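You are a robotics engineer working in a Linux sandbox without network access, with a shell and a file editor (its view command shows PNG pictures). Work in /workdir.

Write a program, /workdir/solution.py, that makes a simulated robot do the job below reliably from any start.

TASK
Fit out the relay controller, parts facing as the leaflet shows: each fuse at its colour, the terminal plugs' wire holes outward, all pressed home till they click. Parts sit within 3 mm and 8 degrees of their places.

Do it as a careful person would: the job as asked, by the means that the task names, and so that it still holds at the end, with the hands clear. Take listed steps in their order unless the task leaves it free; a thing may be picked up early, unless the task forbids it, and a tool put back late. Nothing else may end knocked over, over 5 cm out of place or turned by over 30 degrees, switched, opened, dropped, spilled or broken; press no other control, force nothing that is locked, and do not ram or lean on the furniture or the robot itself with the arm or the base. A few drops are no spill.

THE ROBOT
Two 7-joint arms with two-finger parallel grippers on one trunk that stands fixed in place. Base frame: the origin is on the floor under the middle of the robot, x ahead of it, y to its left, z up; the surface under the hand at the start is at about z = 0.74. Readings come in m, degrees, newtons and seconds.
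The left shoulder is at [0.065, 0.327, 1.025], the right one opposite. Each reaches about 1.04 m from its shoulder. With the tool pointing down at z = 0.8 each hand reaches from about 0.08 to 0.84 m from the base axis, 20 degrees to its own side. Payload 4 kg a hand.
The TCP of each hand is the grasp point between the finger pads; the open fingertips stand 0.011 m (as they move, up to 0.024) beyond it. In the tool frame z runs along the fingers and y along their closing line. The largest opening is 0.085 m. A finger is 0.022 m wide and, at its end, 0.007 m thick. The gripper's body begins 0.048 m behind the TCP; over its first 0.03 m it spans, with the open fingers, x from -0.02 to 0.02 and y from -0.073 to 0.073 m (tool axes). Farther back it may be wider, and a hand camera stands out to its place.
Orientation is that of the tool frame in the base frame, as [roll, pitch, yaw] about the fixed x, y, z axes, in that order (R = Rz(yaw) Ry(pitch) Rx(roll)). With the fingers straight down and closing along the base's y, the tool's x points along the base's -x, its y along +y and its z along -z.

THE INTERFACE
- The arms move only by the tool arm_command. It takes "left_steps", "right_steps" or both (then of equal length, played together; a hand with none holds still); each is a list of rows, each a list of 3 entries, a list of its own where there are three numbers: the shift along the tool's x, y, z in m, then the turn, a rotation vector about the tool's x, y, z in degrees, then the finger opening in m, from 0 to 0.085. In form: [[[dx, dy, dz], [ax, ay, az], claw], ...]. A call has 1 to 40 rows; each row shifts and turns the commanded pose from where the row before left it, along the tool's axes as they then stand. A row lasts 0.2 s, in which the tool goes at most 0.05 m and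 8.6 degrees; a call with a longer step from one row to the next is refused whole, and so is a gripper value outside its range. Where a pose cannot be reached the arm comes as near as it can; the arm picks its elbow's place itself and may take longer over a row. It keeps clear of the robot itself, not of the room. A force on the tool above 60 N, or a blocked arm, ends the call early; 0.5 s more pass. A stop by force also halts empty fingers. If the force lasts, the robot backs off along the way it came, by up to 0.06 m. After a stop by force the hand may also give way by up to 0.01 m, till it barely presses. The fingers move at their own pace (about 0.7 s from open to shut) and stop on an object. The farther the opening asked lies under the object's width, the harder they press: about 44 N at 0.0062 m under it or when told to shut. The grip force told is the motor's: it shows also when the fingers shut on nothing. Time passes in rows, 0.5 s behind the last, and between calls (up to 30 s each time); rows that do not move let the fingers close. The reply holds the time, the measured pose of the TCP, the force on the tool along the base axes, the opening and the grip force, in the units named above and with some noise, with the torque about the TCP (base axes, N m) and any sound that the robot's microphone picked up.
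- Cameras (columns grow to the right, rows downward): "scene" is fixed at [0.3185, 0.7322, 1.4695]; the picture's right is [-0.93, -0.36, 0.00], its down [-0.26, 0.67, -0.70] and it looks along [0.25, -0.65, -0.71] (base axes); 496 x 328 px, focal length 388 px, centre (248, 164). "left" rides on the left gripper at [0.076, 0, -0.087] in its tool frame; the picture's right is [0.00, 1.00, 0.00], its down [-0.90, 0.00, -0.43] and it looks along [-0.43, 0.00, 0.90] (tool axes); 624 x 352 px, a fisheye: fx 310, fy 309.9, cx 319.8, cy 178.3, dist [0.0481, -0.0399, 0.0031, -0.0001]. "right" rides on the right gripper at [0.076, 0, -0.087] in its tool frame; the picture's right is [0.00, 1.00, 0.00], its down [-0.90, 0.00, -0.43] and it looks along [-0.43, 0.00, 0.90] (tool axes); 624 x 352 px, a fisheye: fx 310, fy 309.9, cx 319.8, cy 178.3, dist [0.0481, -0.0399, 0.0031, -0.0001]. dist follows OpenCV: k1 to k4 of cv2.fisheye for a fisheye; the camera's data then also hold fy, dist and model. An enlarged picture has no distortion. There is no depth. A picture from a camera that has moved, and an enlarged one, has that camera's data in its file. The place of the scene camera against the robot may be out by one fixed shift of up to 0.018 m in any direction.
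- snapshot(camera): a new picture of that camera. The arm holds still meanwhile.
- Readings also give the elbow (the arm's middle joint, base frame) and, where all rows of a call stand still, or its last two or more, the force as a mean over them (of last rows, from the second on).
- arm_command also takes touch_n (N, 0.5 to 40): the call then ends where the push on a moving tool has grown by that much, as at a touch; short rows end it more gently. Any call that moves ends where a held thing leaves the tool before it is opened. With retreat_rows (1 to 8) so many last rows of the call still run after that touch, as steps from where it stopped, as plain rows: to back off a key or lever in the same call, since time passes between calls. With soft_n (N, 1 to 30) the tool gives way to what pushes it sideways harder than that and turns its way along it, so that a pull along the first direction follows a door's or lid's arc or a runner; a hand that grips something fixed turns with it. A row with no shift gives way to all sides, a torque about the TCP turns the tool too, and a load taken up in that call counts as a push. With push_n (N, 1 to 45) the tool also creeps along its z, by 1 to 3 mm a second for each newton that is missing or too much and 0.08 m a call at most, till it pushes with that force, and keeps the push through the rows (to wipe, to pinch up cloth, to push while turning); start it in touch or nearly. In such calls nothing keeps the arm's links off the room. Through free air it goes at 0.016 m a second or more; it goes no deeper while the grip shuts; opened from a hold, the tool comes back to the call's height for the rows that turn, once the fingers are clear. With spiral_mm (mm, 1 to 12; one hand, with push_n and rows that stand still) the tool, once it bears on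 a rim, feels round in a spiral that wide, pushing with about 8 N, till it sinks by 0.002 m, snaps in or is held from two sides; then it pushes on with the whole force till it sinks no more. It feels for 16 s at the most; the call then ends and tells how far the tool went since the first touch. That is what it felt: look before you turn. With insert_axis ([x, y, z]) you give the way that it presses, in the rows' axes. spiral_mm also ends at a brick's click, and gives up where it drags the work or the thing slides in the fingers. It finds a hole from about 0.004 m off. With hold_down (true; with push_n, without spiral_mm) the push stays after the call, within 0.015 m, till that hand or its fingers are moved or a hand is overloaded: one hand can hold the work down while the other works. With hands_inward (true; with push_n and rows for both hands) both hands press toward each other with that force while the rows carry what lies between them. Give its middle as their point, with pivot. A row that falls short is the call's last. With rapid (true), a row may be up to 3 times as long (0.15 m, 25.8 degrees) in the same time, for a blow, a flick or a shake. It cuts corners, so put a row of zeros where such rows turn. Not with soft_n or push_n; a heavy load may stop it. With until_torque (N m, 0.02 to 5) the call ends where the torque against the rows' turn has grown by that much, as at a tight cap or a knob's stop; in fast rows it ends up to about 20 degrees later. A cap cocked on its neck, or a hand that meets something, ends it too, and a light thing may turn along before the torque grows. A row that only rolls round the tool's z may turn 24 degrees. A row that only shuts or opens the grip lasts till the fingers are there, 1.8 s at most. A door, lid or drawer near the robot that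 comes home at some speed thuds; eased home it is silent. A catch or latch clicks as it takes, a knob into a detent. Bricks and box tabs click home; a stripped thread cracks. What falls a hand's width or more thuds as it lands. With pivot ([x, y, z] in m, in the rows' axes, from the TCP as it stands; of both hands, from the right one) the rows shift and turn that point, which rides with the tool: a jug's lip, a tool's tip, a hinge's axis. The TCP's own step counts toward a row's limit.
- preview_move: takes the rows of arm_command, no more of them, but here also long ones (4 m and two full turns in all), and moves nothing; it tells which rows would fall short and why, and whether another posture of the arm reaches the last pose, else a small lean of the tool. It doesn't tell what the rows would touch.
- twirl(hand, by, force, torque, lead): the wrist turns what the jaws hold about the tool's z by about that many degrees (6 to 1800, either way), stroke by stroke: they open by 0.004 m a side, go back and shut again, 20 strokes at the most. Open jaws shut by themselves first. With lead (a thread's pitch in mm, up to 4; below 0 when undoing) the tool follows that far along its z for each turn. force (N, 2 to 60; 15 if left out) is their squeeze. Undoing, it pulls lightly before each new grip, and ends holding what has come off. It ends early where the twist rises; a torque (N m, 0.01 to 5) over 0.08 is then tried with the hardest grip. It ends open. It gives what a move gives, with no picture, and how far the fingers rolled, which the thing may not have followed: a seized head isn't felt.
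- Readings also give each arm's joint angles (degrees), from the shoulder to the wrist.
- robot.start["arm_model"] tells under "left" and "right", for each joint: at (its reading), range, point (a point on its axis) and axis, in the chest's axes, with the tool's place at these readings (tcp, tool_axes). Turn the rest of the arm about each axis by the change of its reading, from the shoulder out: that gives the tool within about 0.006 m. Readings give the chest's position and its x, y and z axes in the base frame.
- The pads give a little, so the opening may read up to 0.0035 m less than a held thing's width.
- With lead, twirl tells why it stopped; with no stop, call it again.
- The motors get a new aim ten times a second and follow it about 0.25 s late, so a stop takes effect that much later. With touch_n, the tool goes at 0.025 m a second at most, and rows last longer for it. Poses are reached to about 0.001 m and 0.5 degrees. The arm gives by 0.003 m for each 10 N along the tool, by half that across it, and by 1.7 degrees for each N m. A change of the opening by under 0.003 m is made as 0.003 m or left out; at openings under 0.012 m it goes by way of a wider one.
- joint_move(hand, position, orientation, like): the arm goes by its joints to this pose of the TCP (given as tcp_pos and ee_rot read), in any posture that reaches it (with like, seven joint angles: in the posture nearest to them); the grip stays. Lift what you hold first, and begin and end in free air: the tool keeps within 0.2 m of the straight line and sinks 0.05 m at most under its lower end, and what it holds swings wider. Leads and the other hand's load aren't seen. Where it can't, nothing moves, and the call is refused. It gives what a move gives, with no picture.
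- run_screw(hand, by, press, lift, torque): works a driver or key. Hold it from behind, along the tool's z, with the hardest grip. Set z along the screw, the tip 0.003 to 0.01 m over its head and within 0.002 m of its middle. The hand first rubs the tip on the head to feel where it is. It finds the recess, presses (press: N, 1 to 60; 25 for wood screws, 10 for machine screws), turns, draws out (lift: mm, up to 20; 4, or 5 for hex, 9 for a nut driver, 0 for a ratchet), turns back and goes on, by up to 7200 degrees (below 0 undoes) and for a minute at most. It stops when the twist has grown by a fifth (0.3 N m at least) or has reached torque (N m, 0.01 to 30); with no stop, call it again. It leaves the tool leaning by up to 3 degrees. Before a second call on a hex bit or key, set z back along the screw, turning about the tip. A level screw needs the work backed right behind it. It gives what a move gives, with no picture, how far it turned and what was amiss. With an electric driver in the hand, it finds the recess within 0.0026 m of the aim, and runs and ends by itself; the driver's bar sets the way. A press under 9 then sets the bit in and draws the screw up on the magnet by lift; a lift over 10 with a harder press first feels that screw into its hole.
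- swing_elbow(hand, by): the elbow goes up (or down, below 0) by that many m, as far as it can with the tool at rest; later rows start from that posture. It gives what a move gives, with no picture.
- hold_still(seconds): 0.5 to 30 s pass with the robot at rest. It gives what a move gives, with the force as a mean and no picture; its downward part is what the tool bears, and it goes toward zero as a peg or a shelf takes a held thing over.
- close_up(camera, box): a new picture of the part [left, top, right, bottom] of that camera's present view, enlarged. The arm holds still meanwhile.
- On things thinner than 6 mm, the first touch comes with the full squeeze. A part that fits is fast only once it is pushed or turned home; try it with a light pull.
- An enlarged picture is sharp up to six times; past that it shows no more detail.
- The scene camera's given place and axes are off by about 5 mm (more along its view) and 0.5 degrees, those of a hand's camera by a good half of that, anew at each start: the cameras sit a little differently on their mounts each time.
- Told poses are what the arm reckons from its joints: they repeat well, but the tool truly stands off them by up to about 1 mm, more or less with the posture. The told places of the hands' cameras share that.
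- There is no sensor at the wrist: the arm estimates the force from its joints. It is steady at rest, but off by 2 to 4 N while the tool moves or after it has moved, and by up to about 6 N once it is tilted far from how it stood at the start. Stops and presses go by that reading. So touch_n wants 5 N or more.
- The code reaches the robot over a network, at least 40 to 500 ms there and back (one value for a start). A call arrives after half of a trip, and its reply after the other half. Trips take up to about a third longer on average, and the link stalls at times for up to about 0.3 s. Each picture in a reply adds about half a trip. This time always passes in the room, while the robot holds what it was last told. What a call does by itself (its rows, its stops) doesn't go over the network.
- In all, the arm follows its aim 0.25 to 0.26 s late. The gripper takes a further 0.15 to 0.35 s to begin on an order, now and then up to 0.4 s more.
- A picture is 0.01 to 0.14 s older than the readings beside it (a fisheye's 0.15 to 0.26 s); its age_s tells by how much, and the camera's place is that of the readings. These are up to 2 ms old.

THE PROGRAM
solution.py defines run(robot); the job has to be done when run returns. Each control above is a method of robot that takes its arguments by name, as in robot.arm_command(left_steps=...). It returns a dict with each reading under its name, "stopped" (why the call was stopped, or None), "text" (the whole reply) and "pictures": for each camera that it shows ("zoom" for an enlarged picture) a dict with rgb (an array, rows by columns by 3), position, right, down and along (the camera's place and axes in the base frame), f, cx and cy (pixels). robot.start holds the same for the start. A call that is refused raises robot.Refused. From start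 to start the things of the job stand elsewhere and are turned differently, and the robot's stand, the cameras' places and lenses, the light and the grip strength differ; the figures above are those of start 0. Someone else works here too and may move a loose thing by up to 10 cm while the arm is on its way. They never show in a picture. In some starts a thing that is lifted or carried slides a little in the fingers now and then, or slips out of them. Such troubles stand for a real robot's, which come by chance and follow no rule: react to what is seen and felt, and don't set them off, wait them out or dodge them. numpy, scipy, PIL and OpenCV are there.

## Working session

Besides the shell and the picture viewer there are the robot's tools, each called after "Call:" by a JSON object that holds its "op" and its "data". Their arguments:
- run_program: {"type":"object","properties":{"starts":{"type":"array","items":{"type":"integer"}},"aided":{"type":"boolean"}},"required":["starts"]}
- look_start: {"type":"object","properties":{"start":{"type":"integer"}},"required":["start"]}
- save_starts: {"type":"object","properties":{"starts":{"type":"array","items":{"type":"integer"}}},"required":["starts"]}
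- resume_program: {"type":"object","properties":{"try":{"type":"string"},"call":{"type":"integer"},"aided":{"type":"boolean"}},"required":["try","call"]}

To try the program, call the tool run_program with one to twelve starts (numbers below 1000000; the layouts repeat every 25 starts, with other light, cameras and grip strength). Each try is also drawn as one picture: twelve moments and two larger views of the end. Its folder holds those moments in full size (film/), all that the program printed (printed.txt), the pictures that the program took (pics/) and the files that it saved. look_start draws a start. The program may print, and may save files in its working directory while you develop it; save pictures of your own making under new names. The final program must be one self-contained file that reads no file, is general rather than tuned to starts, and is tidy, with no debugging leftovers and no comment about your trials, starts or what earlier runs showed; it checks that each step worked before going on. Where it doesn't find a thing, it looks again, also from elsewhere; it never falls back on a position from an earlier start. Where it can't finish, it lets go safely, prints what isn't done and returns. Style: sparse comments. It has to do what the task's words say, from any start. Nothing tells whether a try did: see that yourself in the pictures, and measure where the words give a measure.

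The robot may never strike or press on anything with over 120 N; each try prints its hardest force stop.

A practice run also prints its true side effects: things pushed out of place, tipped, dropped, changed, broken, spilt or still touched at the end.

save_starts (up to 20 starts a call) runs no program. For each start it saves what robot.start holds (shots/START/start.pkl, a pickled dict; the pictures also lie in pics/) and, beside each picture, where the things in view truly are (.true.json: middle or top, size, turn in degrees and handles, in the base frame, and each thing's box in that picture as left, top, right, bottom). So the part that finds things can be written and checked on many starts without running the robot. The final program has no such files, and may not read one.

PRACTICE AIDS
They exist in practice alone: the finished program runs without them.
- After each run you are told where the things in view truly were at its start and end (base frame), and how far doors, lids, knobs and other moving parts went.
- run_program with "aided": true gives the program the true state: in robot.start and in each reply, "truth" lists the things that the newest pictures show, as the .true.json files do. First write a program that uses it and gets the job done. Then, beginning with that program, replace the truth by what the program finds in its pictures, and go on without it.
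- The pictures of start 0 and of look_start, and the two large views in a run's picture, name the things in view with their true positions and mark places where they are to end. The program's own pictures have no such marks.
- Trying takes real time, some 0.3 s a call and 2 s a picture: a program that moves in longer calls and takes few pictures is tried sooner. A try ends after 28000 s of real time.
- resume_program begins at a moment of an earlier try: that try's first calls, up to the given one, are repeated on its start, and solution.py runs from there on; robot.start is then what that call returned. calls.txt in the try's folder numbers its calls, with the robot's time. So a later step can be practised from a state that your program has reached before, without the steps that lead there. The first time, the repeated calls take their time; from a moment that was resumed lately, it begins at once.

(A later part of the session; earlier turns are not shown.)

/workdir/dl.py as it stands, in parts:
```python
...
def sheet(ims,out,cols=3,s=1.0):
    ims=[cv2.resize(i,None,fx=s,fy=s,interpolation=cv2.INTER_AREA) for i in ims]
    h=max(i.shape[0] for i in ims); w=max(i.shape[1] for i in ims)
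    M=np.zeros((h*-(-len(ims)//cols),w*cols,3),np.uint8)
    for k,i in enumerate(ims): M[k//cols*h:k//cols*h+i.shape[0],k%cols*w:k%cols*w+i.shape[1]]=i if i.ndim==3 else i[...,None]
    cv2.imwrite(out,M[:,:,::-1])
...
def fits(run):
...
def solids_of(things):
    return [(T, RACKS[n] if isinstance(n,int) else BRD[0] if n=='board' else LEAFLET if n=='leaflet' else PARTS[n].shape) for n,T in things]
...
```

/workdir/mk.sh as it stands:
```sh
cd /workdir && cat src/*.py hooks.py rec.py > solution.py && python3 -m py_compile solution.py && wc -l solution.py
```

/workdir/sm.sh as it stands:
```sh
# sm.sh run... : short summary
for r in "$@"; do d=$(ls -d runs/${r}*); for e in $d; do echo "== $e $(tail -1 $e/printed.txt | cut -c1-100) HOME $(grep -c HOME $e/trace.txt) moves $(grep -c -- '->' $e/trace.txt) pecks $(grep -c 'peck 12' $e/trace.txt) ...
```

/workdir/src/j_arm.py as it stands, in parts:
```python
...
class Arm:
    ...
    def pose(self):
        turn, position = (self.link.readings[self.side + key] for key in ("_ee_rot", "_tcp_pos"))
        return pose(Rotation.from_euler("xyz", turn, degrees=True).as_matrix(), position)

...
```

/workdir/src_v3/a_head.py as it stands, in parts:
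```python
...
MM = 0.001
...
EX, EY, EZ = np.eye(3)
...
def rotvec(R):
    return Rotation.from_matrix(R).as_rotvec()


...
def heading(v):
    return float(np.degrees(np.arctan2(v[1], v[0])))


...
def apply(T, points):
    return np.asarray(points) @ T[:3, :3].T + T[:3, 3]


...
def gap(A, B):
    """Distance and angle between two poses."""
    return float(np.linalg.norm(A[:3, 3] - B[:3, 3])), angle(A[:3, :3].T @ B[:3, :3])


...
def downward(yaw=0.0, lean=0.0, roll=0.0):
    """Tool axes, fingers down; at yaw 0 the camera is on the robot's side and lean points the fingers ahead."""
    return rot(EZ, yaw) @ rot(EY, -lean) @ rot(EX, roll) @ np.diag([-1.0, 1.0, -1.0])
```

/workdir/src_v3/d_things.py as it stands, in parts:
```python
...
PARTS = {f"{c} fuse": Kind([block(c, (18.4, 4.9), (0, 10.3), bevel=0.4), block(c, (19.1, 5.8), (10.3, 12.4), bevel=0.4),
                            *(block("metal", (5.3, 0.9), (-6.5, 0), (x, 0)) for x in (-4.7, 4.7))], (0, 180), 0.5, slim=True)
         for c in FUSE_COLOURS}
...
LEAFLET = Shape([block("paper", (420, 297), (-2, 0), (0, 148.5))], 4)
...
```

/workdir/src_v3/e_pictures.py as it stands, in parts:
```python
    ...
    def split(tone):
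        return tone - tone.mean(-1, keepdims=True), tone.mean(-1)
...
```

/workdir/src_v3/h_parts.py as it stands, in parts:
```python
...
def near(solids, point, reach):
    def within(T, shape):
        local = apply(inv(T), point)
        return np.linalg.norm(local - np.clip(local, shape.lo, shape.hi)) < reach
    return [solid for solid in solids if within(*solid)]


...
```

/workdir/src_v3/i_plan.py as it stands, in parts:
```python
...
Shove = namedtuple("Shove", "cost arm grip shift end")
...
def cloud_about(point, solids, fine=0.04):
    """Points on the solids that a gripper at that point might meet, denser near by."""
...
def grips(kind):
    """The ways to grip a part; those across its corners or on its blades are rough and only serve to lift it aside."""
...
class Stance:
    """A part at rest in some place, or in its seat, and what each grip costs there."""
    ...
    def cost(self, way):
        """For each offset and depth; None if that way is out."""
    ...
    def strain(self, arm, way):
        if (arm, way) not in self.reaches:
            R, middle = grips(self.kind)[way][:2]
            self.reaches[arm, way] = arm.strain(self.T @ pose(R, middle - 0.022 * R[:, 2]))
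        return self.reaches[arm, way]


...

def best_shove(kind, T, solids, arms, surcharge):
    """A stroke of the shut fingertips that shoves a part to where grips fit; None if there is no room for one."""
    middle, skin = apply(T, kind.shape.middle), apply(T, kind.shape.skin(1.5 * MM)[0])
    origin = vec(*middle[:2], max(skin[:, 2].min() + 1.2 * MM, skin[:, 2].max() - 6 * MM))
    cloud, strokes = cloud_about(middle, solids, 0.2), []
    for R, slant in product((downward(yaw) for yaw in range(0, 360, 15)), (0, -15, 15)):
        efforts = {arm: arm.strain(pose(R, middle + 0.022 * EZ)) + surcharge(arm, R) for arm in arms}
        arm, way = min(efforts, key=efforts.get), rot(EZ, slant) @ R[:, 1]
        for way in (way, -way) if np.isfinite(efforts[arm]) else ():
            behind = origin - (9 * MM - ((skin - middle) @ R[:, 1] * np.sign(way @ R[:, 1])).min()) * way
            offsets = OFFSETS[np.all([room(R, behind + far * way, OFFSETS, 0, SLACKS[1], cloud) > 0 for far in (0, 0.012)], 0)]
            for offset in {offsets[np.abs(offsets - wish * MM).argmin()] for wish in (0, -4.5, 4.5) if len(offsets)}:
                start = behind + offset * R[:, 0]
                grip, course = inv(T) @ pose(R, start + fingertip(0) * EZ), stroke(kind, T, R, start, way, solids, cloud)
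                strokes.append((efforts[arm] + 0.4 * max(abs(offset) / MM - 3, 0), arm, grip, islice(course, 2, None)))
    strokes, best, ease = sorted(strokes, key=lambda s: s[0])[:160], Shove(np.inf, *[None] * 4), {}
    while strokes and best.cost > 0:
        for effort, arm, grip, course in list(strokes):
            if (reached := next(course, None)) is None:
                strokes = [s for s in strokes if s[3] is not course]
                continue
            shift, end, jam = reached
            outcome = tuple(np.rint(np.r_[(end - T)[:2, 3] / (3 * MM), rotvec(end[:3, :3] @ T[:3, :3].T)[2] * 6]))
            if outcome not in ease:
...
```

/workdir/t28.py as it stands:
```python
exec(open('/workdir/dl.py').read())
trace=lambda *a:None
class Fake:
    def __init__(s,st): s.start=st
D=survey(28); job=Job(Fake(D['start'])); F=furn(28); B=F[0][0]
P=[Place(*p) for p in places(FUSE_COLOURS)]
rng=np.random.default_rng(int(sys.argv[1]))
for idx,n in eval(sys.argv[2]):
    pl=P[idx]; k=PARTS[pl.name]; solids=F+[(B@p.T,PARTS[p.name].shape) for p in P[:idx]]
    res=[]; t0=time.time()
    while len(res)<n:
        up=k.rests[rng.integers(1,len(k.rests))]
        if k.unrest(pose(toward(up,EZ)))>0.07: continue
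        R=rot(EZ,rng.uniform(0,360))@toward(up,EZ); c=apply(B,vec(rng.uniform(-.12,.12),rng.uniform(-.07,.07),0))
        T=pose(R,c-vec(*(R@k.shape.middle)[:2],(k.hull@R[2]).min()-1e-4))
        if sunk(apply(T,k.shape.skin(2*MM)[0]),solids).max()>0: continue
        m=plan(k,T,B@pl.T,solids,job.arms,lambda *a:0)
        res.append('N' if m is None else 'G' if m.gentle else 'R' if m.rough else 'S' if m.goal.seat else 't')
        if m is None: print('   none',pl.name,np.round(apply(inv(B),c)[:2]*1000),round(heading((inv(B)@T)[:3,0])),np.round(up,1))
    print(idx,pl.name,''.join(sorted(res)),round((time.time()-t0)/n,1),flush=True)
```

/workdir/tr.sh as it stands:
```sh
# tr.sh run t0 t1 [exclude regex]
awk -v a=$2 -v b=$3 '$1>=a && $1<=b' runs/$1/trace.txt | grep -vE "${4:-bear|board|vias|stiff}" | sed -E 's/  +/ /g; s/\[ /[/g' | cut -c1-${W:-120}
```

```bash
cd /workdir && python3 - <<'EOF'
p='src/i_plan.py'; s=open(p).read()
a=s.index('    strokes, best, ease = sorted(strokes')
s=s[:a]+'''    strokes, best, eases, rounds = sorted(strokes, key=lambda s: s[0])[:160], Shove(np.inf, *[None] * 4), {}, 6
    while strokes and rounds and best.cost > -4:
        rounds -= best.cost < 0
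        for effort, arm, grip, course in list(strokes):
            if (reached := next(course, None)) is None or effort / 2 + 2 * reached[2] / MM - 5.5 > best.cost - 0.2:
                strokes = [s for s in strokes if s[3] is not course]
                continue
            shift, end, jam = reached
            outcome = tuple(np.rint(np.r_[(end - T)[:2, 3] / (3 * MM), rotvec(end[:3, :3] @ T[:3, :3].T)[2] * 6]))
            if outcome not in eases:
                eases[outcome] = ease(kind, end, solids, arms) + min(gap(end, T)[0] / 0.03, 1)
            if (cost := effort / 2 + 2 * jam / MM + 3 - eases[outcome]) < best.cost - 0.2:
                best = Shove(cost, arm, grip, shift, end)
    return best if best.arm else None
'''
s=s.replace('''def best_shove(''','''def ease(kind, T, solids, arms):
    """How readily a part lying so can be taken from above, 7.5 at best."""
    stance, skin = Stance(kind, T, cloud_about(apply(T, kind.shape.middle), solids)), apply(T, kind.hull)
    holds = [hold for way, hold in enumerate(grips(kind)) if T[2, :3] @ hold.R[:, 2] < -0.95 and stance.cost(way) is not None
             and any(np.isfinite(stance.strain(arm, way)) for arm in arms)]
    walls = stance.cloud[stance.cloud[:, 2] > skin[:, 2].min() + 3 * MM, :2]
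    elbow_room = KDTree(skin[:, :2]).query(walls)[0].min(initial=0.012) / 0.012
    return 0.6 * min(len(holds), 6) + 1.2 * min(sum(not hold.rough for hold in holds), 2) + 1.5 * elbow_room


def best_shove(''')
open(p,'w').write(s)
EOF
cat > t44.py <<'EOF'
exec(open('/workdir/t28.py').read().split('rng=')[0])
g={}; exec(open('/workdir/src_v3/i_plan.py').read().split('def best_shove(')[1].join(['def old_shove(','']),globals())
for run in sys.argv[1:]:
    FF=[f for f in fits(run) if f['what']=='locate']
    ts=[float(l.split()[0]) for l in open(f'runs/{run}/trace.txt') if 'shoved' in l][:3]
    for t in ts:
        f=[f for f in FF if f['t']<t][-1]; k=PARTS[f['name']]; S=solids_of(f['things']); out=f"{run} {t:.0f} {f['name']:11}"
        for fn in (old_shove,best_shove):
            t0=time.time(); m=fn(k,f['new'],S,job.arms,lambda *a:0)
            out+=f" | {time.time()-t0:4.1f}s cost {m.cost:4.1f} shift {np.round(m.shift[:2]/MM)} ease {ease(k,m.end,S,job.arms):.1f}"
        print(out,flush=True)
EOF
python3 t44.py 045_start124 045_start134 041_start0 041_start1 041_start3 041_start6 042_start13 042_start9 043_start21 044_start123
```

```text
045_start124 159 blue fuse   |  2.1s cost -3.2 shift [-18.  -0.] ease 3.7 |  1.9s cost -0.8 shift [-18.  -0.] ease 3.7
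045_start124 327 blue fuse   |  2.4s cost -3.3 shift [-12.  -3.] ease 4.0 |  2.7s cost -4.3 shift [-18.  -0.] ease 6.8
045_start134 146 red fuse    |  2.9s cost -1.3 shift [  3. -12.] ease 2.5 |  8.0s cost -4.9 shift [  0. -90.] ease 7.0
045_start134 229 red fuse    |  3.5s cost -4.0 shift [ -0. -54.] ease 3.8 |  3.9s cost -4.2 shift [ -0. -66.] ease 6.2
041_start0 119 red fuse    |  4.6s cost -3.7 shift [ -0. -42.] ease 4.1 |  4.9s cost -4.4 shift [  0. -48.] ease 6.4
041_start0 158 red fuse    |  3.3s cost -1.5 shift [-15. -26.] ease 4.7 |  4.0s cost -4.4 shift [-11. -41.] ease 7.3
041_start1 274 blue fuse   |  3.3s cost -4.0 shift [-0. 36.] ease 3.8 |  3.5s cost -4.1 shift [-0. 42.] ease 6.2
041_start1 315 blue fuse   |  2.4s cost -3.3 shift [ 0. 12.] ease 6.7 |  2.2s cost -4.1 shift [ 0. 12.] ease 6.7
041_start1 877 green fuse  |  5.1s cost -2.0 shift [  0. -72.] ease 3.1 |  5.7s cost -4.8 shift [  0. -90.] ease 6.8
041_start3 305 green fuse  |  1.9s cost -0.1 shift [  3. -12.] ease 2.5 |  2.7s cost -4.3 shift [ -0. -30.] ease 6.7
041_start3 334 green fuse  |  2.6s cost -3.3 shift [  0. -12.] ease 6.3 |  3.0s cost -4.2 shift [ -0. -24.] ease 6.8
041_start6 149 blue fuse   |  2.3s cost -1.3 shift [ -3. -12.] ease 3.3 |  7.2s cost -1.7 shift [ -8. -29.] ease 3.8
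041_start6 177 blue fuse   |  4.4s cost -1.7 shift [ -6. -23.] ease 2.7 |  6.8s cost -0.4 shift [ -6. -23.] ease 2.7
042_start13 203 blue fuse   |  3.2s cost -3.3 shift [-12.  -3.] ease 7.5 |  3.2s cost -4.8 shift [-12.  -3.] ease 7.5
042_start9 111 red fuse    |  7.9s cost -4.0 shift [  0. -84.] ease 4.3 |  8.0s cost -4.8 shift [  0. -90.] ease 6.8
042_start9 138 red fuse    |  6.5s cost -2.0 shift [  0. -72.] ease 2.7 |  6.8s cost -4.6 shift [  0. -78.] ease 6.6
042_start9 170 red fuse    |  4.8s cost -0.5 shift [-11. -41.] ease 3.6 |  6.3s cost -4.3 shift [  0. -78.] ease 6.6
043_start21 124 red fuse    |  6.4s cost -2.0 shift [-9. 35.] ease 2.6 |  8.9s cost -0.6 shift [-9. 35.] ease 2.6
044_start123 379 green fuse  |  3.3s cost -1.9 shift [-11.  41.] ease 4.1 |  4.7s cost -0.0 shift [-11.  41.] ease 4.1
044_start123 1191 relay       |  4.4s cost -3.3 shift [8. 8.] ease 7.5 |  4.1s cost -4.8 shift [8. 8.] ease 7.5
```

```bash
cd /workdir && cat > t45.py <<'EOF'
exec(open('/workdir/t28.py').read().split('rng=')[0])
run,t=sys.argv[1],float(sys.argv[2])
f=[f for f in fits(run) if f['what']=='locate' and f['t']<t][-1]; k=PARTS[f['name']]; S=solids_of(f['things']); T=f['new']
_s=stroke; ALL=[]
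def stroke(*a):
    L=list(_s(*a)); ALL.append((a,L)); return iter(L)
m=best_shove(k,T,S,job.arms,lambda *a:0)
seen=set()
for a,L in ALL:
    key=(round(heading(a[2][:,0]))%180,round(heading(a[4])),tuple(np.round(a[3][:2]/MM)))
    if len(L)<3 or key in seen: continue
    seen.add(key)
    print(key[:2],np.round((a[3]-apply(T,k.shape.middle))[:2]/MM),' '.join(f"{np.linalg.norm(s)/MM:.0f}:{ease(k,e,S,job.arms):.1f}/{j/MM:.1f}/{heading(e[:3,0])%180:.0f}" for s,e,j in L[2:8]),len(L))
c=apply(T,k.shape.middle); im=np.full((500,500,3),255,np.uint8); px=lambda P:(250+3000*(np.asarray(P)-c)[...,[1,0]]*(-1,-1)).astype(np.int32)
for X,sp in near(S,c,0.1):
    for p in px(apply(X,sp.skin(2*MM)[0])): cv2.circle(im,tuple(p),0,(120,120,120))
for p in px(apply(T,k.shape.skin(MM)[0])): cv2.circle(im,tuple(p),0,(255,0,0))
sheet([im],'v/a.png',1)
EOF
python3 t45.py 045_start124 159 | head -40
```

```text
(45, 150) [29. -2.] 12:0.2/0.0/97 18:2.9/0.0/101 24:4.4/0.0/104 30:4.8/0.0/108 6
(60, 150) [25. -1.] 12:1.6/0.0/96 18:4.4/0.0/97 24:4.8/0.0/98 30:7.5/0.0/99 36:7.5/0.0/100 42:7.5/0.0/101 21
(60, 165) [26.  2.] 12:0.2/0.0/95 18:4.0/0.0/94 24:6.7/0.0/94 30:6.9/0.0/94 36:7.3/0.0/94 42:7.5/0.0/94 30
(75, 165) [22.  2.] 12:2.7/0.0/92 18:4.2/0.0/90 24:6.8/0.0/88 30:7.0/0.0/87 36:7.4/0.0/84 42:7.5/0.0/82 28
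(75, 180) [22.  4.] 12:1.3/0.0/90 18:3.7/0.0/88 4
(90, 165) [19.  4.] 12:3.9/0.0/95 18:4.2/0.0/94 24:6.8/0.0/94 30:7.0/0.0/94 36:7.5/0.0/94 42:7.5/0.0/93 30
(90, -165) [19. 10.] 12:2.4/2.4/95 3
(90, -165) [19.  7.] 12:3.6/1.9/93 3
(105, 180) [19.  6.] 12:0.1/1.3/103 18:3.7/1.3/103 24:6.1/1.3/103 30:6.1/1.3/103 36:6.8/1.3/103 42:7.5/1.3/103 26
(75, -180) [22.  4.] 12:1.3/0.0/90 18:3.7/0.0/88 4
(105, -180) [19.  6.] 12:0.1/1.3/103 18:3.7/1.3/103 24:6.1/1.3/103 30:6.1/1.3/103 36:6.8/1.3/103 42:7.5/1.3/103 26
```

View /workdir/v/a.png

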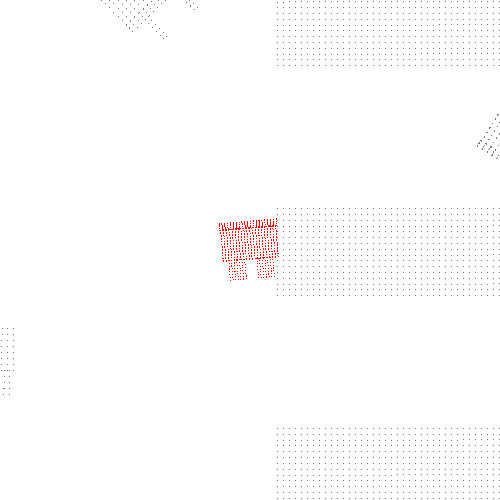

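```bash
cd /workdir && cat >> t45.py <<'EOF'
print(m.cost,m.shift/MM,m.arm.side)
for yaw in (45,60,75,90,105): print(yaw,[round(a.strain(pose(downward(yaw+k),c+0.022*EZ)),1) for a in job.arms for k in (0,180)])
print([ (X[:3,3].round(2), sp is LEAFLET) for X,sp in S if sp is LEAFLET])
EOF
python3 t45.py 045_start124 159 | tail -7
```

```text
-0.8497946484265415 [-18.  -0.   0.] left
45 [0.0, 0.0, inf, inf]
60 [0.0, 0.0, inf, inf]
75 [0.0, 0.0, inf, inf]
90 [0.0, 0.0, inf, inf]
105 [0.0, 0.0, inf, inf]
[(array([ 0.77, -0.17,  0.74]), True)]
```

```bash
cd /workdir && sed -i 's/strokes, best, eases, rounds = sorted(strokes, key=lambda s: s\[0\])\[:160\], Shove/strokes, best, eases, rounds = sorted(strokes, key=lambda s: s[0]), Shove/' src/i_plan.py && python3 t44.py 045_start124 045_start134 041_start0 041_start1 041_start3 041_start6 042_start9 043_start21 044_start123 | cut -c1-30,72-
```

```text
045_start124 159 blue fuse   |.7 |  3.0s cost -4.5 shift [-35.   9.] ease 7.4
045_start124 327 blue fuse   |.0 |  3.2s cost -4.3 shift [-18.  -0.] ease 6.8
045_start134 146 red fuse    |.5 |  7.6s cost -4.9 shift [  0. -90.] ease 7.0
045_start134 229 red fuse    |.8 |  5.8s cost -4.2 shift [ -0. -66.] ease 6.2
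041_start0 119 red fuse    |   |  5.0s cost -4.4 shift [  0. -48.] ease 6.4
041_start0 158 red fuse    |   |  3.9s cost -4.4 shift [-11. -41.] ease 7.3
041_start1 274 blue fuse   |    3.6s cost -4.1 shift [-0. 42.] ease 6.2
041_start1 315 blue fuse   |    2.2s cost -4.1 shift [ 0. 12.] ease 6.7
041_start1 877 green fuse  |   |  7.7s cost -1.1 shift [  0. -72.] ease 3.1
041_start3 305 green fuse  |   |  2.6s cost -4.3 shift [ -0. -30.] ease 6.7
041_start3 334 green fuse  |   |  2.9s cost -4.2 shift [ -0. -24.] ease 6.8
041_start6 149 blue fuse   |   |  6.9s cost -1.7 shift [ -8. -29.] ease 3.8
041_start6 177 blue fuse   |   |  6.2s cost -0.4 shift [ -6. -23.] ease 2.7
042_start9 111 red fuse    |   |  7.4s cost -4.8 shift [  0. -90.] ease 6.8
042_start9 138 red fuse    |   |  5.8s cost -4.6 shift [  0. -78.] ease 6.6
042_start9 170 red fuse    |   |  5.7s cost -4.3 shift [  0. -78.] ease 6.6
043_start21 124 red fuse    | |  8.4s cost -0.6 shift [-9. 35.] ease 2.6
044_start123 379 green fuse  |.1 |  4.3s cost -0.0 shift [-11.  41.] ease 4.1
044_start123 1191 relay       |  8.9s cost -4.8 shift [8. 8.] ease 7.5
```

```bash
cd /workdir && sed -i 's/Shove(np.inf, \*\[None\] \* 4), {}, 6/Shove(np.inf, *[None] * 4), {}, 9/' src/i_plan.py && bash mk.sh && cat fin.py | head -30
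```

```text
2258 solution.py
exec(open('/workdir/dl.py').read())
for d in sys.argv[1:]:
    L=readlog(glob.glob('/workdir/runs/'+d)[0],False); H={}
    for n,k,o in L:
        if isinstance(o,dict) and o.get('truth') and o['pictures']:
            for t in o['truth']:
                c=np.round(np.array(t['centre'])*1000).astype(int)
                if 762<c[2]<778 and 'holder' not in t['name']:
                    key=(t['name'],round(c[0]/12),round((c[1]+3)/14)); e=(*c.tolist(),t['yaw'],t['tilt'])
                    if key not in H or H[key][-1]!=e: H.setdefault(key,[]).append(e)
    for k,v in H.items(): print(k[0],v[-3:])
```

Call:
{"op": "run_program", "data": {"starts": [149,159,150,151,152,157]}}

```text
start 149: the program ran to its end; ended at 1590 s after 840 calls; force stops 0; side effects: none; picture: runs/046_start149/film.png
truly, at the start (base frame, m): red fuse middle [0.63, 0.131, 0.754], turned -90.0 degrees; blue fuse middle [0.631, 0.262, 0.742], turned 95.0 degrees; yellow fuse middle [0.63, 0.083, 0.754], turned -90.0 degrees; green fuse middle [0.669, 0.174, 0.742], turned -122.0 degrees; green terminal plug middle [0.594, 0.352, 0.746], turned 89.0 degrees; green terminal plug middle [0.512, 0.176, 0.746], turned -75.0 degrees; green terminal plug middle [0.504, 0.017, 0.746], turned -93.0 degrees; green terminal plug middle [0.574, 0.046, 0.746], turned -76.0 degrees; blue display module middle [0.708, -0.297, 0.749], turned 123.0 degrees; purple control module middle [0.446, -0.255, 0.749], turned 102.0 degrees; red radio module middle [0.535, -0.313, 0.754], turned -123.0 degrees; white knob middle [0.509, -0.369, 0.748], turned -19.0 degrees; orange relay middle [0.721, 0.299, 0.75], turned -15.0 degrees; orange relay middle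 [0.862, 0.206, 0.75], turned 169.0 degrees; orange relay middle [0.906, 0.102, 0.75], turned 87.0 degrees; orange relay middle [0.82, 0.093, 0.75], turned 28.0 degrees
truly, at the end (base frame, m): red fuse middle [0.6, -0.022, 0.764], turned -90.0 degrees; blue fuse middle [0.6, -0.063, 0.764], turned 90.0 degrees; yellow fuse middle [0.6, -0.104, 0.764], turned -90.0 degrees; green fuse middle [0.6, -0.145, 0.764], turned 90.0 degrees; green terminal plug middle [0.556, -0.104, 0.766], turned -90.0 degrees; green terminal plug middle [0.556, -0.022, 0.766], turned -91.0 degrees; green terminal plug middle [0.556, -0.145, 0.766], turned -91.0 degrees; green terminal plug middle [0.556, -0.063, 0.766], turned -90.0 degrees; blue display module middle [0.656, -0.206, 0.764], turned -90.0 degrees; purple control module middle [0.608, -0.206, 0.764], turned -90.0 degrees; red radio module middle [0.56, -0.188, 0.769], turned -90.0 degrees; white knob middle [0.56, -0.228, 0.77], turned 24.0 degrees; orange relay middle [0.648, -0.023, 0.775], turned 90.0 degrees; orange relay middle [0.648, -0.104, 0.775], turned 90.0 degrees; orange relay middle [0.648, -0.145, 0.775], turned -90.0 degrees; orange relay middle [0.648, -0.063, 0.775], turned -90.0 degrees
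All parts are fitted.

start 159: the program ran to its end; ended at 1365 s after 728 calls; force stops 0; side effects: none; picture: runs/046_start159/film.png
truly, at the start (base frame, m): red fuse middle [0.551, 0.235, 0.742], turned -164.0 degrees; blue fuse middle [0.495, 0.425, 0.742], turned -57.0 degrees; yellow fuse middle [0.612, 0.189, 0.742], turned 131.0 degrees; green fuse middle [0.613, 0.26, 0.742], turned 117.0 degrees; green terminal plug middle [0.372, 0.317, 0.746], turned -146.0 degrees; green terminal plug middle [0.455, 0.3, 0.746], turned 18.0 degrees; green terminal plug middle [0.448, 0.224, 0.746], turned 17.0 degrees; green terminal plug middle [0.423, 0.066, 0.746], turned -2.0 degrees; blue display module middle [0.465, 0.065, 0.749], turned -72.0 degrees; purple control module middle [0.706, -0.132, 0.749], turned 7.0 degrees; red radio module middle [0.526, -0.231, 0.754], turned 60.0 degrees; white knob middle [0.67, -0.445, 0.748], turned 138.0 degrees; orange relay middle [0.665, 0.327, 0.765], turned -90.0 degrees; orange relay middle [0.771, 0.276, 0.75], turned -135.0 degrees; orange relay middle [0.714, 0.181, 0.75], turned 93.0 degrees; orange relay middle [0.68, 0.004, 0.75], turned 42.0 degrees
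truly, at the end (base frame, m): red fuse middle [0.55, 0.078, 0.764], turned -90.0 degrees; blue fuse middle [0.55, 0.037, 0.764], turned 90.0 degrees; yellow fuse middle [0.55, -0.004, 0.764], turned 90.0 degrees; green fuse middle [0.55, -0.045, 0.764], turned -90.0 degrees; green terminal plug middle [0.506, 0.078, 0.766], turned -90.0 degrees; green terminal plug middle [0.506, -0.045, 0.766], turned -90.0 degrees; green terminal plug middle [0.506, -0.004, 0.766], turned -90.0 degrees; green terminal plug middle [0.506, 0.037, 0.766], turned -91.0 degrees; blue display module middle [0.606, -0.106, 0.764], turned -90.0 degrees; purple control module middle [0.558, -0.106, 0.764], turned -90.0 degrees; red radio module middle [0.51, -0.088, 0.769], turned -90.0 degrees; white knob middle [0.51, -0.128, 0.77], turned 172.0 degrees; orange relay middle [0.598, 0.078, 0.775], turned 90.0 degrees; orange relay middle [0.598, -0.045, 0.775], turned -90.0 degrees; orange relay middle [0.598, -0.004, 0.775], turned -90.0 degrees; orange relay middle [0.598, 0.036, 0.775], turned -90.0 degrees
All parts are fitted.

start 150: the program ran to its end; ended at 1552 s after 841 calls; force stops 0; side effects: none; picture: runs/046_start150/film.png
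truly, at the start (base frame, m): red fuse middle [0.553, 0.197, 0.742], turned -171.0 degrees; blue fuse middle [0.56, 0.437, 0.742], turned -57.0 degrees; yellow fuse middle [0.531, 0.119, 0.745], turned -63.0 degrees; green fuse middle [0.58, 0.279, 0.754], turned -90.0 degrees; green terminal plug middle [0.406, 0.311, 0.746], turned 138.0 degrees; green terminal plug middle [0.371, 0.181, 0.746], turned 78.0 degrees; green terminal plug middle [0.423, 0.149, 0.746], turned -127.0 degrees; green terminal plug middle [0.451, 0.06, 0.746], turned 172.0 degrees; blue display module middle [0.691, 0.074, 0.749], turned 132.0 degrees; purple control module middle [0.654, -0.198, 0.749], turned 71.0 degrees; red radio module middle [0.356, -0.023, 0.754], turned 125.0 degrees; white knob middle [0.705, -0.342, 0.748], turned 163.0 degrees; orange relay middle [0.738, 0.317, 0.75], turned 171.0 degrees; orange relay middle [0.734, 0.241, 0.75], turned -145.0 degrees; orange relay middle [0.665, 0.231, 0.765], turned -90.0 degrees; orange relay middle [0.629, 0.164, 0.75], turned -88.0 degrees
truly, at the end (base frame, m): red fuse middle [0.55, 0.078, 0.764], turned -90.0 degrees; blue fuse middle [0.55, 0.037, 0.764], turned 90.0 degrees; yellow fuse middle [0.55, -0.004, 0.764], turned 90.0 degrees; green fuse middle [0.55, -0.045, 0.764], turned -90.0 degrees; green terminal plug middle [0.506, 0.037, 0.766], turned -90.0 degrees; green terminal plug middle [0.506, 0.078, 0.766], turned -90.0 degrees; green terminal plug middle [0.506, -0.004, 0.766], turned -90.0 degrees; green terminal plug middle [0.506, -0.045, 0.766], turned -90.0 degrees; blue display module middle [0.606, -0.106, 0.764], turned -90.0 degrees; purple control module middle [0.558, -0.106, 0.764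], turned -90.0 degrees; red radio module middle [0.51, -0.088, 0.769], turned -90.0 degrees; white knob middle [0.51, -0.128, 0.77], turned 136.0 degrees; orange relay middle [0.598, -0.045, 0.775], turned 90.0 degrees; orange relay middle [0.598, -0.004, 0.775], turned -90.0 degrees; orange relay middle [0.598, 0.078, 0.775], turned 90.0 degrees; orange relay middle [0.598, 0.036, 0.775], turned -90.0 degrees
All parts are fitted.

start 151: the program ran to its end; ended at 1724 s after 843 calls; force stops 0; side effects: none; picture: runs/046_start151/film.png
truly, at the start (base frame, m): red fuse middle [0.541, 0.221, 0.742], turned -61.0 degrees; blue fuse middle [0.514, 0.329, 0.742], turned 7.0 degrees; yellow fuse middle [0.606, 0.118, 0.742], turned 153.0 degrees; green fuse middle [0.609, 0.193, 0.742], turned 172.0 degrees; green terminal plug middle [0.399, 0.286, 0.746], turned -70.0 degrees; green terminal plug middle [0.409, 0.152, 0.756], turned -118.0 degrees; green terminal plug middle [0.386, 0.11, 0.756], turned -118.0 degrees; green terminal plug middle [0.524, 0.108, 0.746], turned -11.0 degrees; blue display module middle [0.731, -0.344, 0.749], turned -171.0 degrees; purple control module middle [0.66, -0.26, 0.749], turned 73.0 degrees; red radio module middle [0.444, -0.123, 0.754], turned 7.0 degrees; white knob middle [0.497, -0.351, 0.748], turned 83.0 degrees; orange relay middle [0.715, 0.35, 0.75], turned -128.0 degrees; orange relay middle [0.823, 0.224, 0.75], turned -1.0 degrees; orange relay middle [0.737, 0.24, 0.75], turned -145.0 degrees; orange relay middle [0.66, 0.044, 0.751], turned 20.0 degrees
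truly, at the end (base frame, m): red fuse middle [0.55, 0.028, 0.764], turned 90.0 degrees; blue fuse middle [0.55, -0.014, 0.764], turned 90.0 degrees; yellow fuse middle [0.55, -0.054, 0.764], turned 90.0 degrees; green fuse middle [0.55, -0.095, 0.764], turned -90.0 degrees; green terminal plug middle [0.506, -0.054, 0.766], turned -90.0 degrees; green terminal plug middle [0.506, -0.013, 0.766], turned -90.0 degrees; green terminal plug middle [0.506, 0.028, 0.766], turned -90.0 degrees; green terminal plug middle [0.506, -0.095, 0.766], turned -90.0 degrees; blue display module middle [0.606, -0.156, 0.764], turned -90.0 degrees; purple control module middle [0.558, -0.156, 0.764], turned -90.0 degrees; red radio module middle [0.51, -0.138, 0.769], turned -90.0 degrees; white knob middle [0.51, -0.178, 0.77], turned 139.0 degrees; orange relay middle [0.598, -0.013, 0.775], turned -90.0 degrees; orange relay middle [0.598, -0.095, 0.775], turned -90.0 degrees; orange relay middle [0.598, -0.055, 0.775], turned 90.0 degrees; orange relay middle [0.598, 0.027, 0.775], turned -90.0 degrees
All parts are fitted.

start 152: the program ran to its end; ended at 1316 s after 681 calls; force stops 0; side effects: none; picture: runs/046_start152/film.png
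truly, at the start (base frame, m): red fuse middle [0.58, 0.131, 0.754], turned -90.0 degrees; blue fuse middle [0.562, 0.27, 0.742], turned 98.0 degrees; yellow fuse middle [0.543, 0.109, 0.742], turned 34.0 degrees; green fuse middle [0.58, 0.179, 0.754], turned -90.0 degrees; green terminal plug middle [0.56, 0.326, 0.746], turned -165.0 degrees; green terminal plug middle [0.347, 0.091, 0.746], turned 36.0 degrees; green terminal plug middle [0.505, 0.131, 0.756], turned -90.0 degrees; green terminal plug middle [0.429, 0.042, 0.746], turned 124.0 degrees; blue display module middle [0.416, -0.069, 0.749], turned -55.0 degrees; purple control module middle [0.7, -0.206, 0.749], turned 110.0 degrees; red radio module middle [0.668, -0.373, 0.754], turned 27.0 degrees; white knob middle [0.389, -0.166, 0.748], turned -31.0 degrees; orange relay middle [0.725, 0.266, 0.75], turned -137.0 degrees; orange relay middle [0.734, 0.198, 0.75], turned 104.0 degrees; orange relay middle [0.713, 0.125, 0.75], turned 175.0 degrees; orange relay middle [0.712, -0.039, 0.75], turned 109.0 degrees
truly, at the end (base frame, m): red fuse middle [0.55, -0.022, 0.764], turned -90.0 degrees; blue fuse middle [0.55, -0.063, 0.764], turned -90.0 degrees; yellow fuse middle [0.55, -0.104, 0.764], turned 90.0 degrees; green fuse middle [0.55, -0.145, 0.764], turned -90.0 degrees; green terminal plug middle [0.505, -0.145, 0.766], turned -90.0 degrees; green terminal plug middle [0.506, -0.063, 0.766], turned -90.0 degrees; green terminal plug middle [0.506, -0.022, 0.766], turned -90.0 degrees; green terminal plug middle [0.506, -0.104, 0.766], turned -90.0 degrees; blue display module middle [0.606, -0.206, 0.764], turned -90.0 degrees; purple control module middle [0.558, -0.206, 0.764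], turned -90.0 degrees; red radio module middle [0.51, -0.188, 0.769], turned -90.0 degrees; white knob middle [0.51, -0.228, 0.77], turned -94.0 degrees; orange relay middle [0.598, -0.104, 0.775], turned -90.0 degrees; orange relay middle [0.598, -0.145, 0.775], turned 90.0 degrees; orange relay middle [0.598, -0.064, 0.775], turned -90.0 degrees; orange relay middle [0.598, -0.022, 0.775], turned 90.0 degrees
All parts are fitted.

start 157: the program ran to its end; ended at 2210 s after 1157 calls; force stops 0; side effects: none; picture: runs/046_start157/film.png
truly, at the start (base frame, m): red fuse middle [0.489, 0.03, 0.742], turned -15.0 degrees; blue fuse middle [0.671, 0.199, 0.742], turned -115.0 degrees; yellow fuse middle [0.645, 0.032, 0.743], turned -120.0 degrees; green fuse middle [0.63, 0.179, 0.754], turned -90.0 degrees; green terminal plug middle [0.49, 0.242, 0.746], turned 171.0 degrees; green terminal plug middle [0.379, 0.052, 0.746], turned 81.0 degrees; green terminal plug middle [0.431, 0.068, 0.746], turned -164.0 degrees; green terminal plug middle [0.713, 0.031, 0.746], turned 2.0 degrees; blue display module middle [0.605, -0.259, 0.752], turned 2.0 degrees; purple control module middle [0.479, -0.326, 0.749], turned -14.0 degrees; red radio module middle [0.707, -0.378, 0.754], turned -113.0 degrees; white knob middle [0.52, -0.43, 0.748], turned 118.0 degrees; orange relay middle [0.723, 0.265, 0.765], turned -92.0 degrees; orange relay middle [0.721, 0.217, 0.765], turned -92.0 degrees; orange relay middle [0.72, 0.169, 0.765], turned -92.0 degrees; orange relay middle [0.728, -0.041, 0.75], turned 111.0 degrees
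truly, at the end (base frame, m): red fuse middle [0.6, -0.022, 0.764], turned 90.0 degrees; blue fuse middle [0.6, -0.063, 0.764], turned 90.0 degrees; yellow fuse middle [0.6, -0.104, 0.764], turned -90.0 degrees; green fuse middle [0.6, -0.145, 0.764], turned -90.0 degrees; green terminal plug middle [0.556, -0.104, 0.766], turned -90.0 degrees; green terminal plug middle [0.556, -0.022, 0.766], turned -89.0 degrees; green terminal plug middle [0.556, -0.063, 0.766], turned -90.0 degrees; green terminal plug middle [0.556, -0.145, 0.766], turned -90.0 degrees; blue display module middle [0.656, -0.206, 0.764], turned -90.0 degrees; purple control module middle [0.608, -0.206, 0.764], turned -90.0 degrees; red radio module middle [0.56, -0.188, 0.769], turned -89.0 degrees; white knob middle [0.56, -0.228, 0.77], turned 172.0 degrees; orange relay middle [0.648, -0.022, 0.775], turned 90.0 degrees; orange relay middle [0.648, -0.104, 0.775], turned -90.0 degrees; orange relay middle [0.648, -0.145, 0.775], turned -90.0 degrees; orange relay middle [0.648, -0.063, 0.775], turned -90.0 degrees
All parts are fitted.
```

```bash
cd /workdir; bash sm.sh 046
```

```text
== runs/046_start149 All parts are fitted. HOME 16 moves 26 pecks 16 end 1583.9 
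 120.9 blue fuse -> shove left [-36.  -0.   0.] -4.24
 153.4  shoved [-35.29   9.56  -0.11] [-34.77   9.32   0.  ] [ 0.1  1.2 -0.4]
 256.4  started 3.2 1.47
 435.7  started 2.91 1.47
 508.1 TROUBLE Slipped the part left the fingers
 860.0 TROUBLE Trouble something lies in the way
== runs/046_start150 All parts are fitted. HOME 16 moves 23 pecks 16 end 1541.5 
 109.5 red fuse -> shove left [  0. -48.   0.] -4.18
 139.8  shoved [ -0.77 -48.5   -0.13] [  0. -48.   0.] [-1.5 -1.6 -0.5]
 269.0 REFUSED joint_move it found no way there; nothing moved
 941.6 TROUBLE Slipped the part left the fingers
1042.0 SURVEY 6 5 missing ['radio module']
1124.2 SURVEY 6 6 missing []
1353.4 REFUSED joint_move it found no way there; nothing moved
1411.8 REFUSED joint_move it found no way there; nothing moved
1476.4 REFUSED joint_move it found no way there; nothing moved
1509.5  started 1.96 1.67
== runs/046_start151 All parts are fitted. HOME 16 moves 26 pecks 28 end 1715.0 
 194.1 REFUSED joint_move it found no way there; nothing moved
 317.6 TROUBLE Slipped the part left the fingers
 461.7 green fuse -> shove left [ 15.   -25.98   0.  ] -0.19
 503.1  shoved [  0.97 -84.75   0.13] [  0. -84.   0.] [-0.3  0.2 -0.6]
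 583.2 REFUSED joint_move it found no way there; nothing moved
 583.2 REFUSED joint_move it found no way there; nothing moved
1430.9 TROUBLE Trouble the hand did not get there
1563.0 TROUBLE Slipped the part left the fingers
== runs/046_start152 All parts are fitted. HOME 16 moves 21 pecks 16 end 1307.0 
 293.1 TROUBLE Slipped the part left the fingers
== runs/046_start157 All parts are fitted. HOME 16 moves 40 pecks 20 end 2196.0 
 208.7  started 3.38 1.5
 274.7 TROUBLE Slipped the part left the fingers
 323.5 TROUBLE Trouble the fingers did not close on the yellow fuse
 383.7 TROUBLE Trouble the fingers did not close on the yellow fuse
 405.9  other plan (0.014309590661815284, 49.94963138458124)
 405.9 yellow fuse -> shove right [11.59 -3.11  0.  ] -4.83
 440.8  shoved [11.68 -3.53 -0.82] [11.59 -3.11  0.  ] [ 0.5  0.2 -1.8]
 504.2 SURVEY 6 14 missing []
 543.6 TROUBLE Trouble the fingers did not close on the yellow fuse
 596.7 TROUBLE Trouble the fingers did not close on the yellow fuse
 638.4 TROUBLE Trouble the fingers did not close on the yellow fuse
 651.9 yellow fuse -> shove left [12. -0.  0.] -4.83
 685.0  shoved [11.72 -0.11 -0.19] [12. -0.  0.] [-0.4 -1.2 -0.4]
 737.4 TROUBLE Resisted the yellow fuse does not come away
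 798.4 SURVEY 6 14 missing []
1183.5 REFUSED joint_move it found no way there; nothing moved
1546.9 REFUSED joint_move it found no way there; nothing moved
1627.7  other plan (0.013390840203056859, 101.45963179714259)
1688.8  other plan (0.016109323380547578, 89.88739659816127)
1797.3 SURVEY 6 1 missing []
1797.3 yellow fuse -> shove right [24.  0.  0.] -4.67
1826.7  shoved [12.05 -0.19 -0.64] [12.  0.  0.] [-0.3  1.8 -1.3]
1833.0 TROUBLE Trouble out of reach
1842.2 TROUBLE Trouble out of reach
1893.1 TROUBLE Trouble the fingers did not close on the yellow fuse
1908.1 yellow fuse -> shove left [12.  0.  0.] -4.84
1953.0  shoved [12.48  0.52 -0.32] [12.  0.  0.] [-0.3 -2.1  0.4]
2007.3 SURVEY 6 1 missing []
2056.6 TROUBLE Trouble the fingers did not close on the yellow fuse
2107.7 TROUBLE Slipped the part left the fingers
== runs/046_start159 All parts are fitted. HOME 16 moves 23 pecks 16 end 1359.7 
 106.0 red fuse -> shove left [  0. -90.   0.] -4.76
 143.4  shoved [ 7.000e-02 -9.055e+01 -1.000e-02] [  0. -90.   0.] [ 0.  -0.6  0.4]
 949.8 TROUBLE Slipped the part left the fingers
1041.7 TROUBLE Trouble the fingers did not close on the relay
1048.7 gone relay [0.68 0.   0.75] -0.95129246
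```

View /workdir/runs/046_start157/film.png

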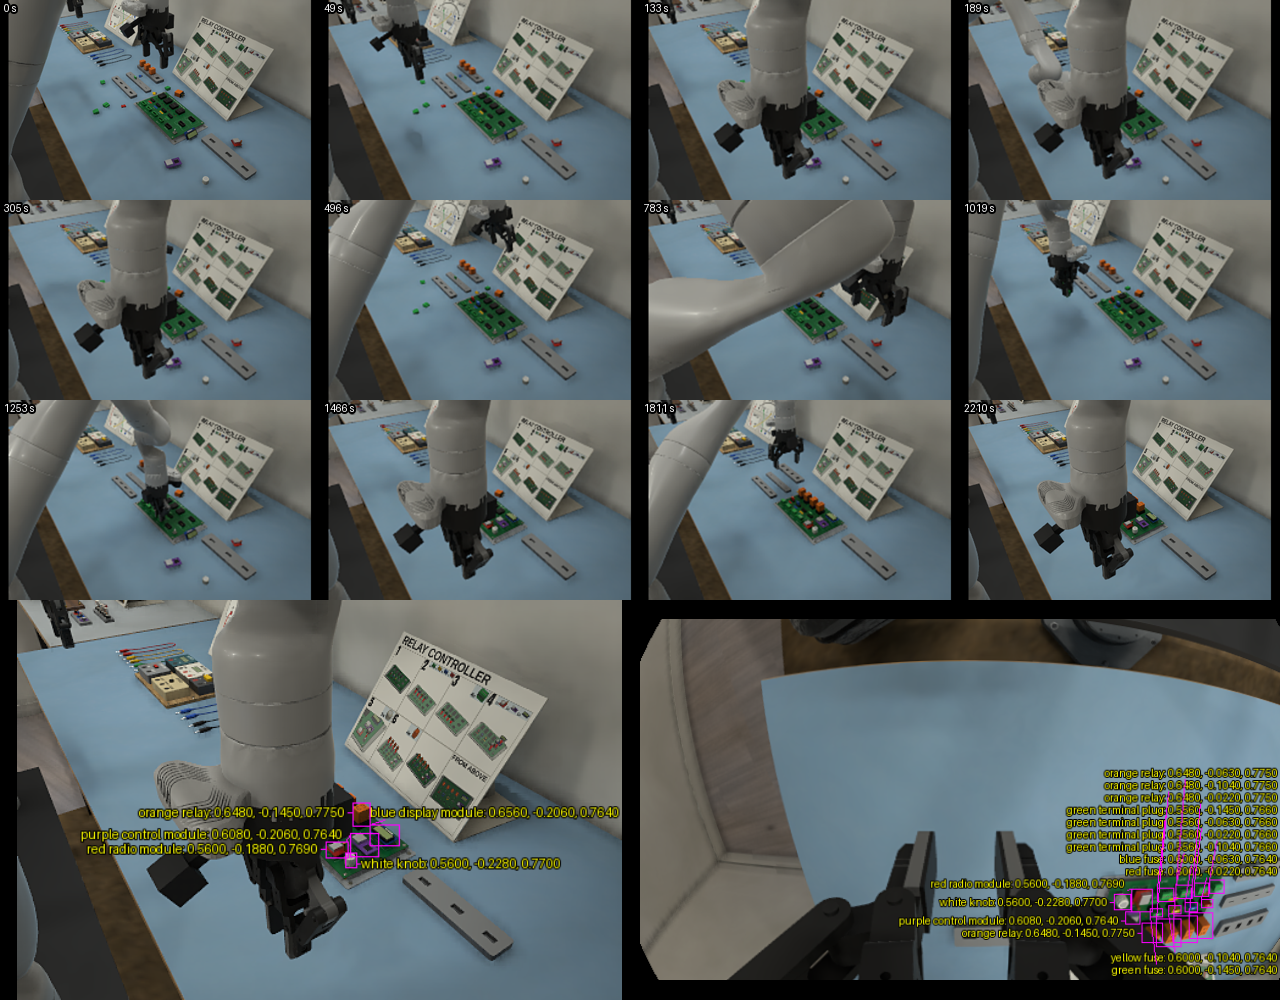

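```bash
cd /workdir && W=135 bash tr.sh 046_start157 225 760 'bear|board|vias|  found' | head -70; cat t33.py | cut -c1-220
```

```text
 227.3 shown 0.40704888 0.53 0.95 
 234.6 gripped 5.6 of 5.8 [-0.21 -0.03 0.6 ] [1. -0.4 -0.9] 19.8
 237.6 heard snap
 238.8 PUSHED 1 4.2
 243.0 shown 0.49707195 0.68 0.95 
 243.0 HOME blue fuse
 243.0 yellow fuse -> table 87 left [0.64 0.03 0.74] tilt 87 lean 3>3 w 19 cost 12.8 shallow 
 253.1 locate 1.51 1.31 0.25 
 259.1 locate 1.36 1.72 9.56 
 273.1 gripped 18.2 of 19.1 [-0.35 -0.37 -1.22] [-2.1 -2.1 2.2] 22.4
 274.7 TROUBLE Slipped the part left the fingers
 287.3 search []
 287.3 yellow fuse -> table 87 left [0.65 0.04 0.74] tilt 88 lean 8>7 w 19 cost 12.7 shallow 
 300.2 locate 1.64 2.05 0.4 
 306.4 locate 1.58 0.19 0.12 
 322.3 gripped 0.0 of 19.1 [0.18 -0.23 0.36] [0.6 -1.1 1.2] 12.4
 323.5 TROUBLE Trouble the fingers did not close on the yellow fuse
 336.2 search []
 346.0 yellow fuse -> table 87 right [0.65 0.04 0.74] tilt 87 lean 3>3 w 19 cost 12.5 shallow 
 361.2 locate 1.49 0.79 0.25 
 367.4 locate 1.51 0.69 0.35 
 382.5 gripped 0.0 of 19.1 [0.17 -0.34 0.29] [1.9 1.5 1. ] 12.2
 383.7 TROUBLE Trouble the fingers did not close on the yellow fuse
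 390.3 search []
 390.3 yellow fuse -> seat right [0.65 0.04 0.74] tilt 87 lean 47>40 w 19 cost 11.6 
 405.9 locate 1.45 3.23 0.24 
 405.9 other plan (0.014309590661815284, 49.94963138458124)
 405.9 yellow fuse -> shove right [11.59 -3.11 0. ] -4.83
 418.9 locate 1.4 0.5 0.39 
 427.7 locate 1.44 0.35 0.35 
 440.8 shoved [11.68 -3.53 -0.82] [11.59 -3.11 0. ] [0.5 0.2 -1.8]
 445.5 locate 1.5 2.17 7.48 
 504.2 SURVEY 6 14 missing []
 504.2 yellow fuse -> table 87 right [0.66 0.03 0.74] tilt 87 lean 3>3 w 19 cost 12.4 shallow 
 522.2 locate 1.56 1.33 0.44 
 528.3 locate 1.5 0.67 0.13 
 542.0 gripped 0.0 of 19.1 [1.7 -0.63 0.66] [1.1 -0.4 2.7] 11.6
 543.6 TROUBLE Trouble the fingers did not close on the yellow fuse
 558.4 search []
 568.2 yellow fuse -> table 87 left [0.66 0.03 0.74] tilt 88 lean 2>3 w 19 cost 13.2 shallow 
 575.3 locate 1.55 3.11 1.48 
 581.1 locate 1.47 0.36 0.15 
 594.9 gripped 0.0 of 19.1 [2.22 1.84 0.68] [0.6 2.5 7.5] 11.6
 596.7 TROUBLE Trouble the fingers did not close on the yellow fuse
 602.9 search []
 602.9 yellow fuse -> table 87 left [0.66 0.03 0.74] tilt 87 lean 3>3 w 19 cost 15.2 shallow 
 616.2 locate 1.57 1.87 7.88 
 622.2 locate 1.44 0.49 0.47 
 636.9 gripped 0.0 of 19.1 [-0.14 -0.58 0.77] [-0.8 -3.4 0.9] 12.1
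 638.4 TROUBLE Trouble the fingers did not close on the yellow fuse
 651.9 search []
 651.9 yellow fuse -> shove left [12. -0. 0.] -4.83
 664.0 locate 1.62 1.23 6.2 
 672.3 locate 1.41 0.33 0.48 
 685.0 shoved [11.72 -0.11 -0.19] [12. -0. 0.] [-0.4 -1.2 -0.4]
 689.6 locate 1.54 1.03 1.9 
 703.9 yellow fuse -> table 87 right [0.67 0.03 0.74] tilt 88 lean 8>7 w 19 cost 13.6 shallow 
 711.1 locate 1.59 1.2 0.43 
 717.1 locate 1.58 0.01 0.06 
 731.0 gripped 19.1 of 19.1 [-0.4 1.02 -1. ] [0.3 0.9 3.3] 21.7
 737.4 TROUBLE Resisted the yellow fuse does not come away
 742.9 search []
exec(open('/workdir/dl.py').read())
ims=[]
for a in sys.argv[1:]:
    run,t=a.split(':'); F=fits(run); f=min([f for f in F if f['what'] in('held','locate','shown')],key=lambda f:abs(f['t']-float(t)))
    v=mkview(f.get('view') or f['views'][0]); k=PARTS[f['name']]; T=v.tool@f['new'] if f['what']=='held' else f['new']
    im=draw(v,k.shape,T); B=dict(f['things'])['board']; im=draw(v,BOARD,B,im=im,col=(0,255,255))
    ims+=[crop(v,v.rgb,apply(T,k.shape.middle)-0.01*EZ,0.035,500),crop(v,im,apply(T,k.shape.middle)-0.01*EZ,0.035,500)]
sheet(ims,'v/a.png',2 if len(ims)<5 else 4,1 if len(ims)<5 else 0.7)
```

```bash
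cd /workdir && python3 t33.py 046_start157:259 046_start157:306 046_start157:367 046_start157:528 && cp v/a.png v/b.png; W=135 bash tr.sh 046_start157 259 385 'board|vias|  found|locate' | head -40
```

```text
 271.1 bear 4 [-0.2 0.2 -0.1] [-2.4 -0.1 6.7]
 273.1 gripped 18.2 of 19.1 [-0.35 -0.37 -1.22] [-2.1 -2.1 2.2] 22.4
 274.7 TROUBLE Slipped the part left the fingers
 287.3 search []
 287.3 yellow fuse -> table 87 left [0.65 0.04 0.74] tilt 88 lean 8>7 w 19 cost 12.7 shallow 
 319.5 bear 4 [0.4 0.1 -0.1] [1.2 -2.6 3.2]
 322.3 gripped 0.0 of 19.1 [0.18 -0.23 0.36] [0.6 -1.1 1.2] 12.4
 323.5 TROUBLE Trouble the fingers did not close on the yellow fuse
 336.2 search []
 346.0 yellow fuse -> table 87 right [0.65 0.04 0.74] tilt 87 lean 3>3 w 19 cost 12.5 shallow 
 379.7 bear 4 [0. 0.1 0. ] [0.4 0.6 2.3]
 382.5 gripped 0.0 of 19.1 [0.17 -0.34 0.29] [1.9 1.5 1. ] 12.2
 383.7 TROUBLE Trouble the fingers did not close on the yellow fuse
```

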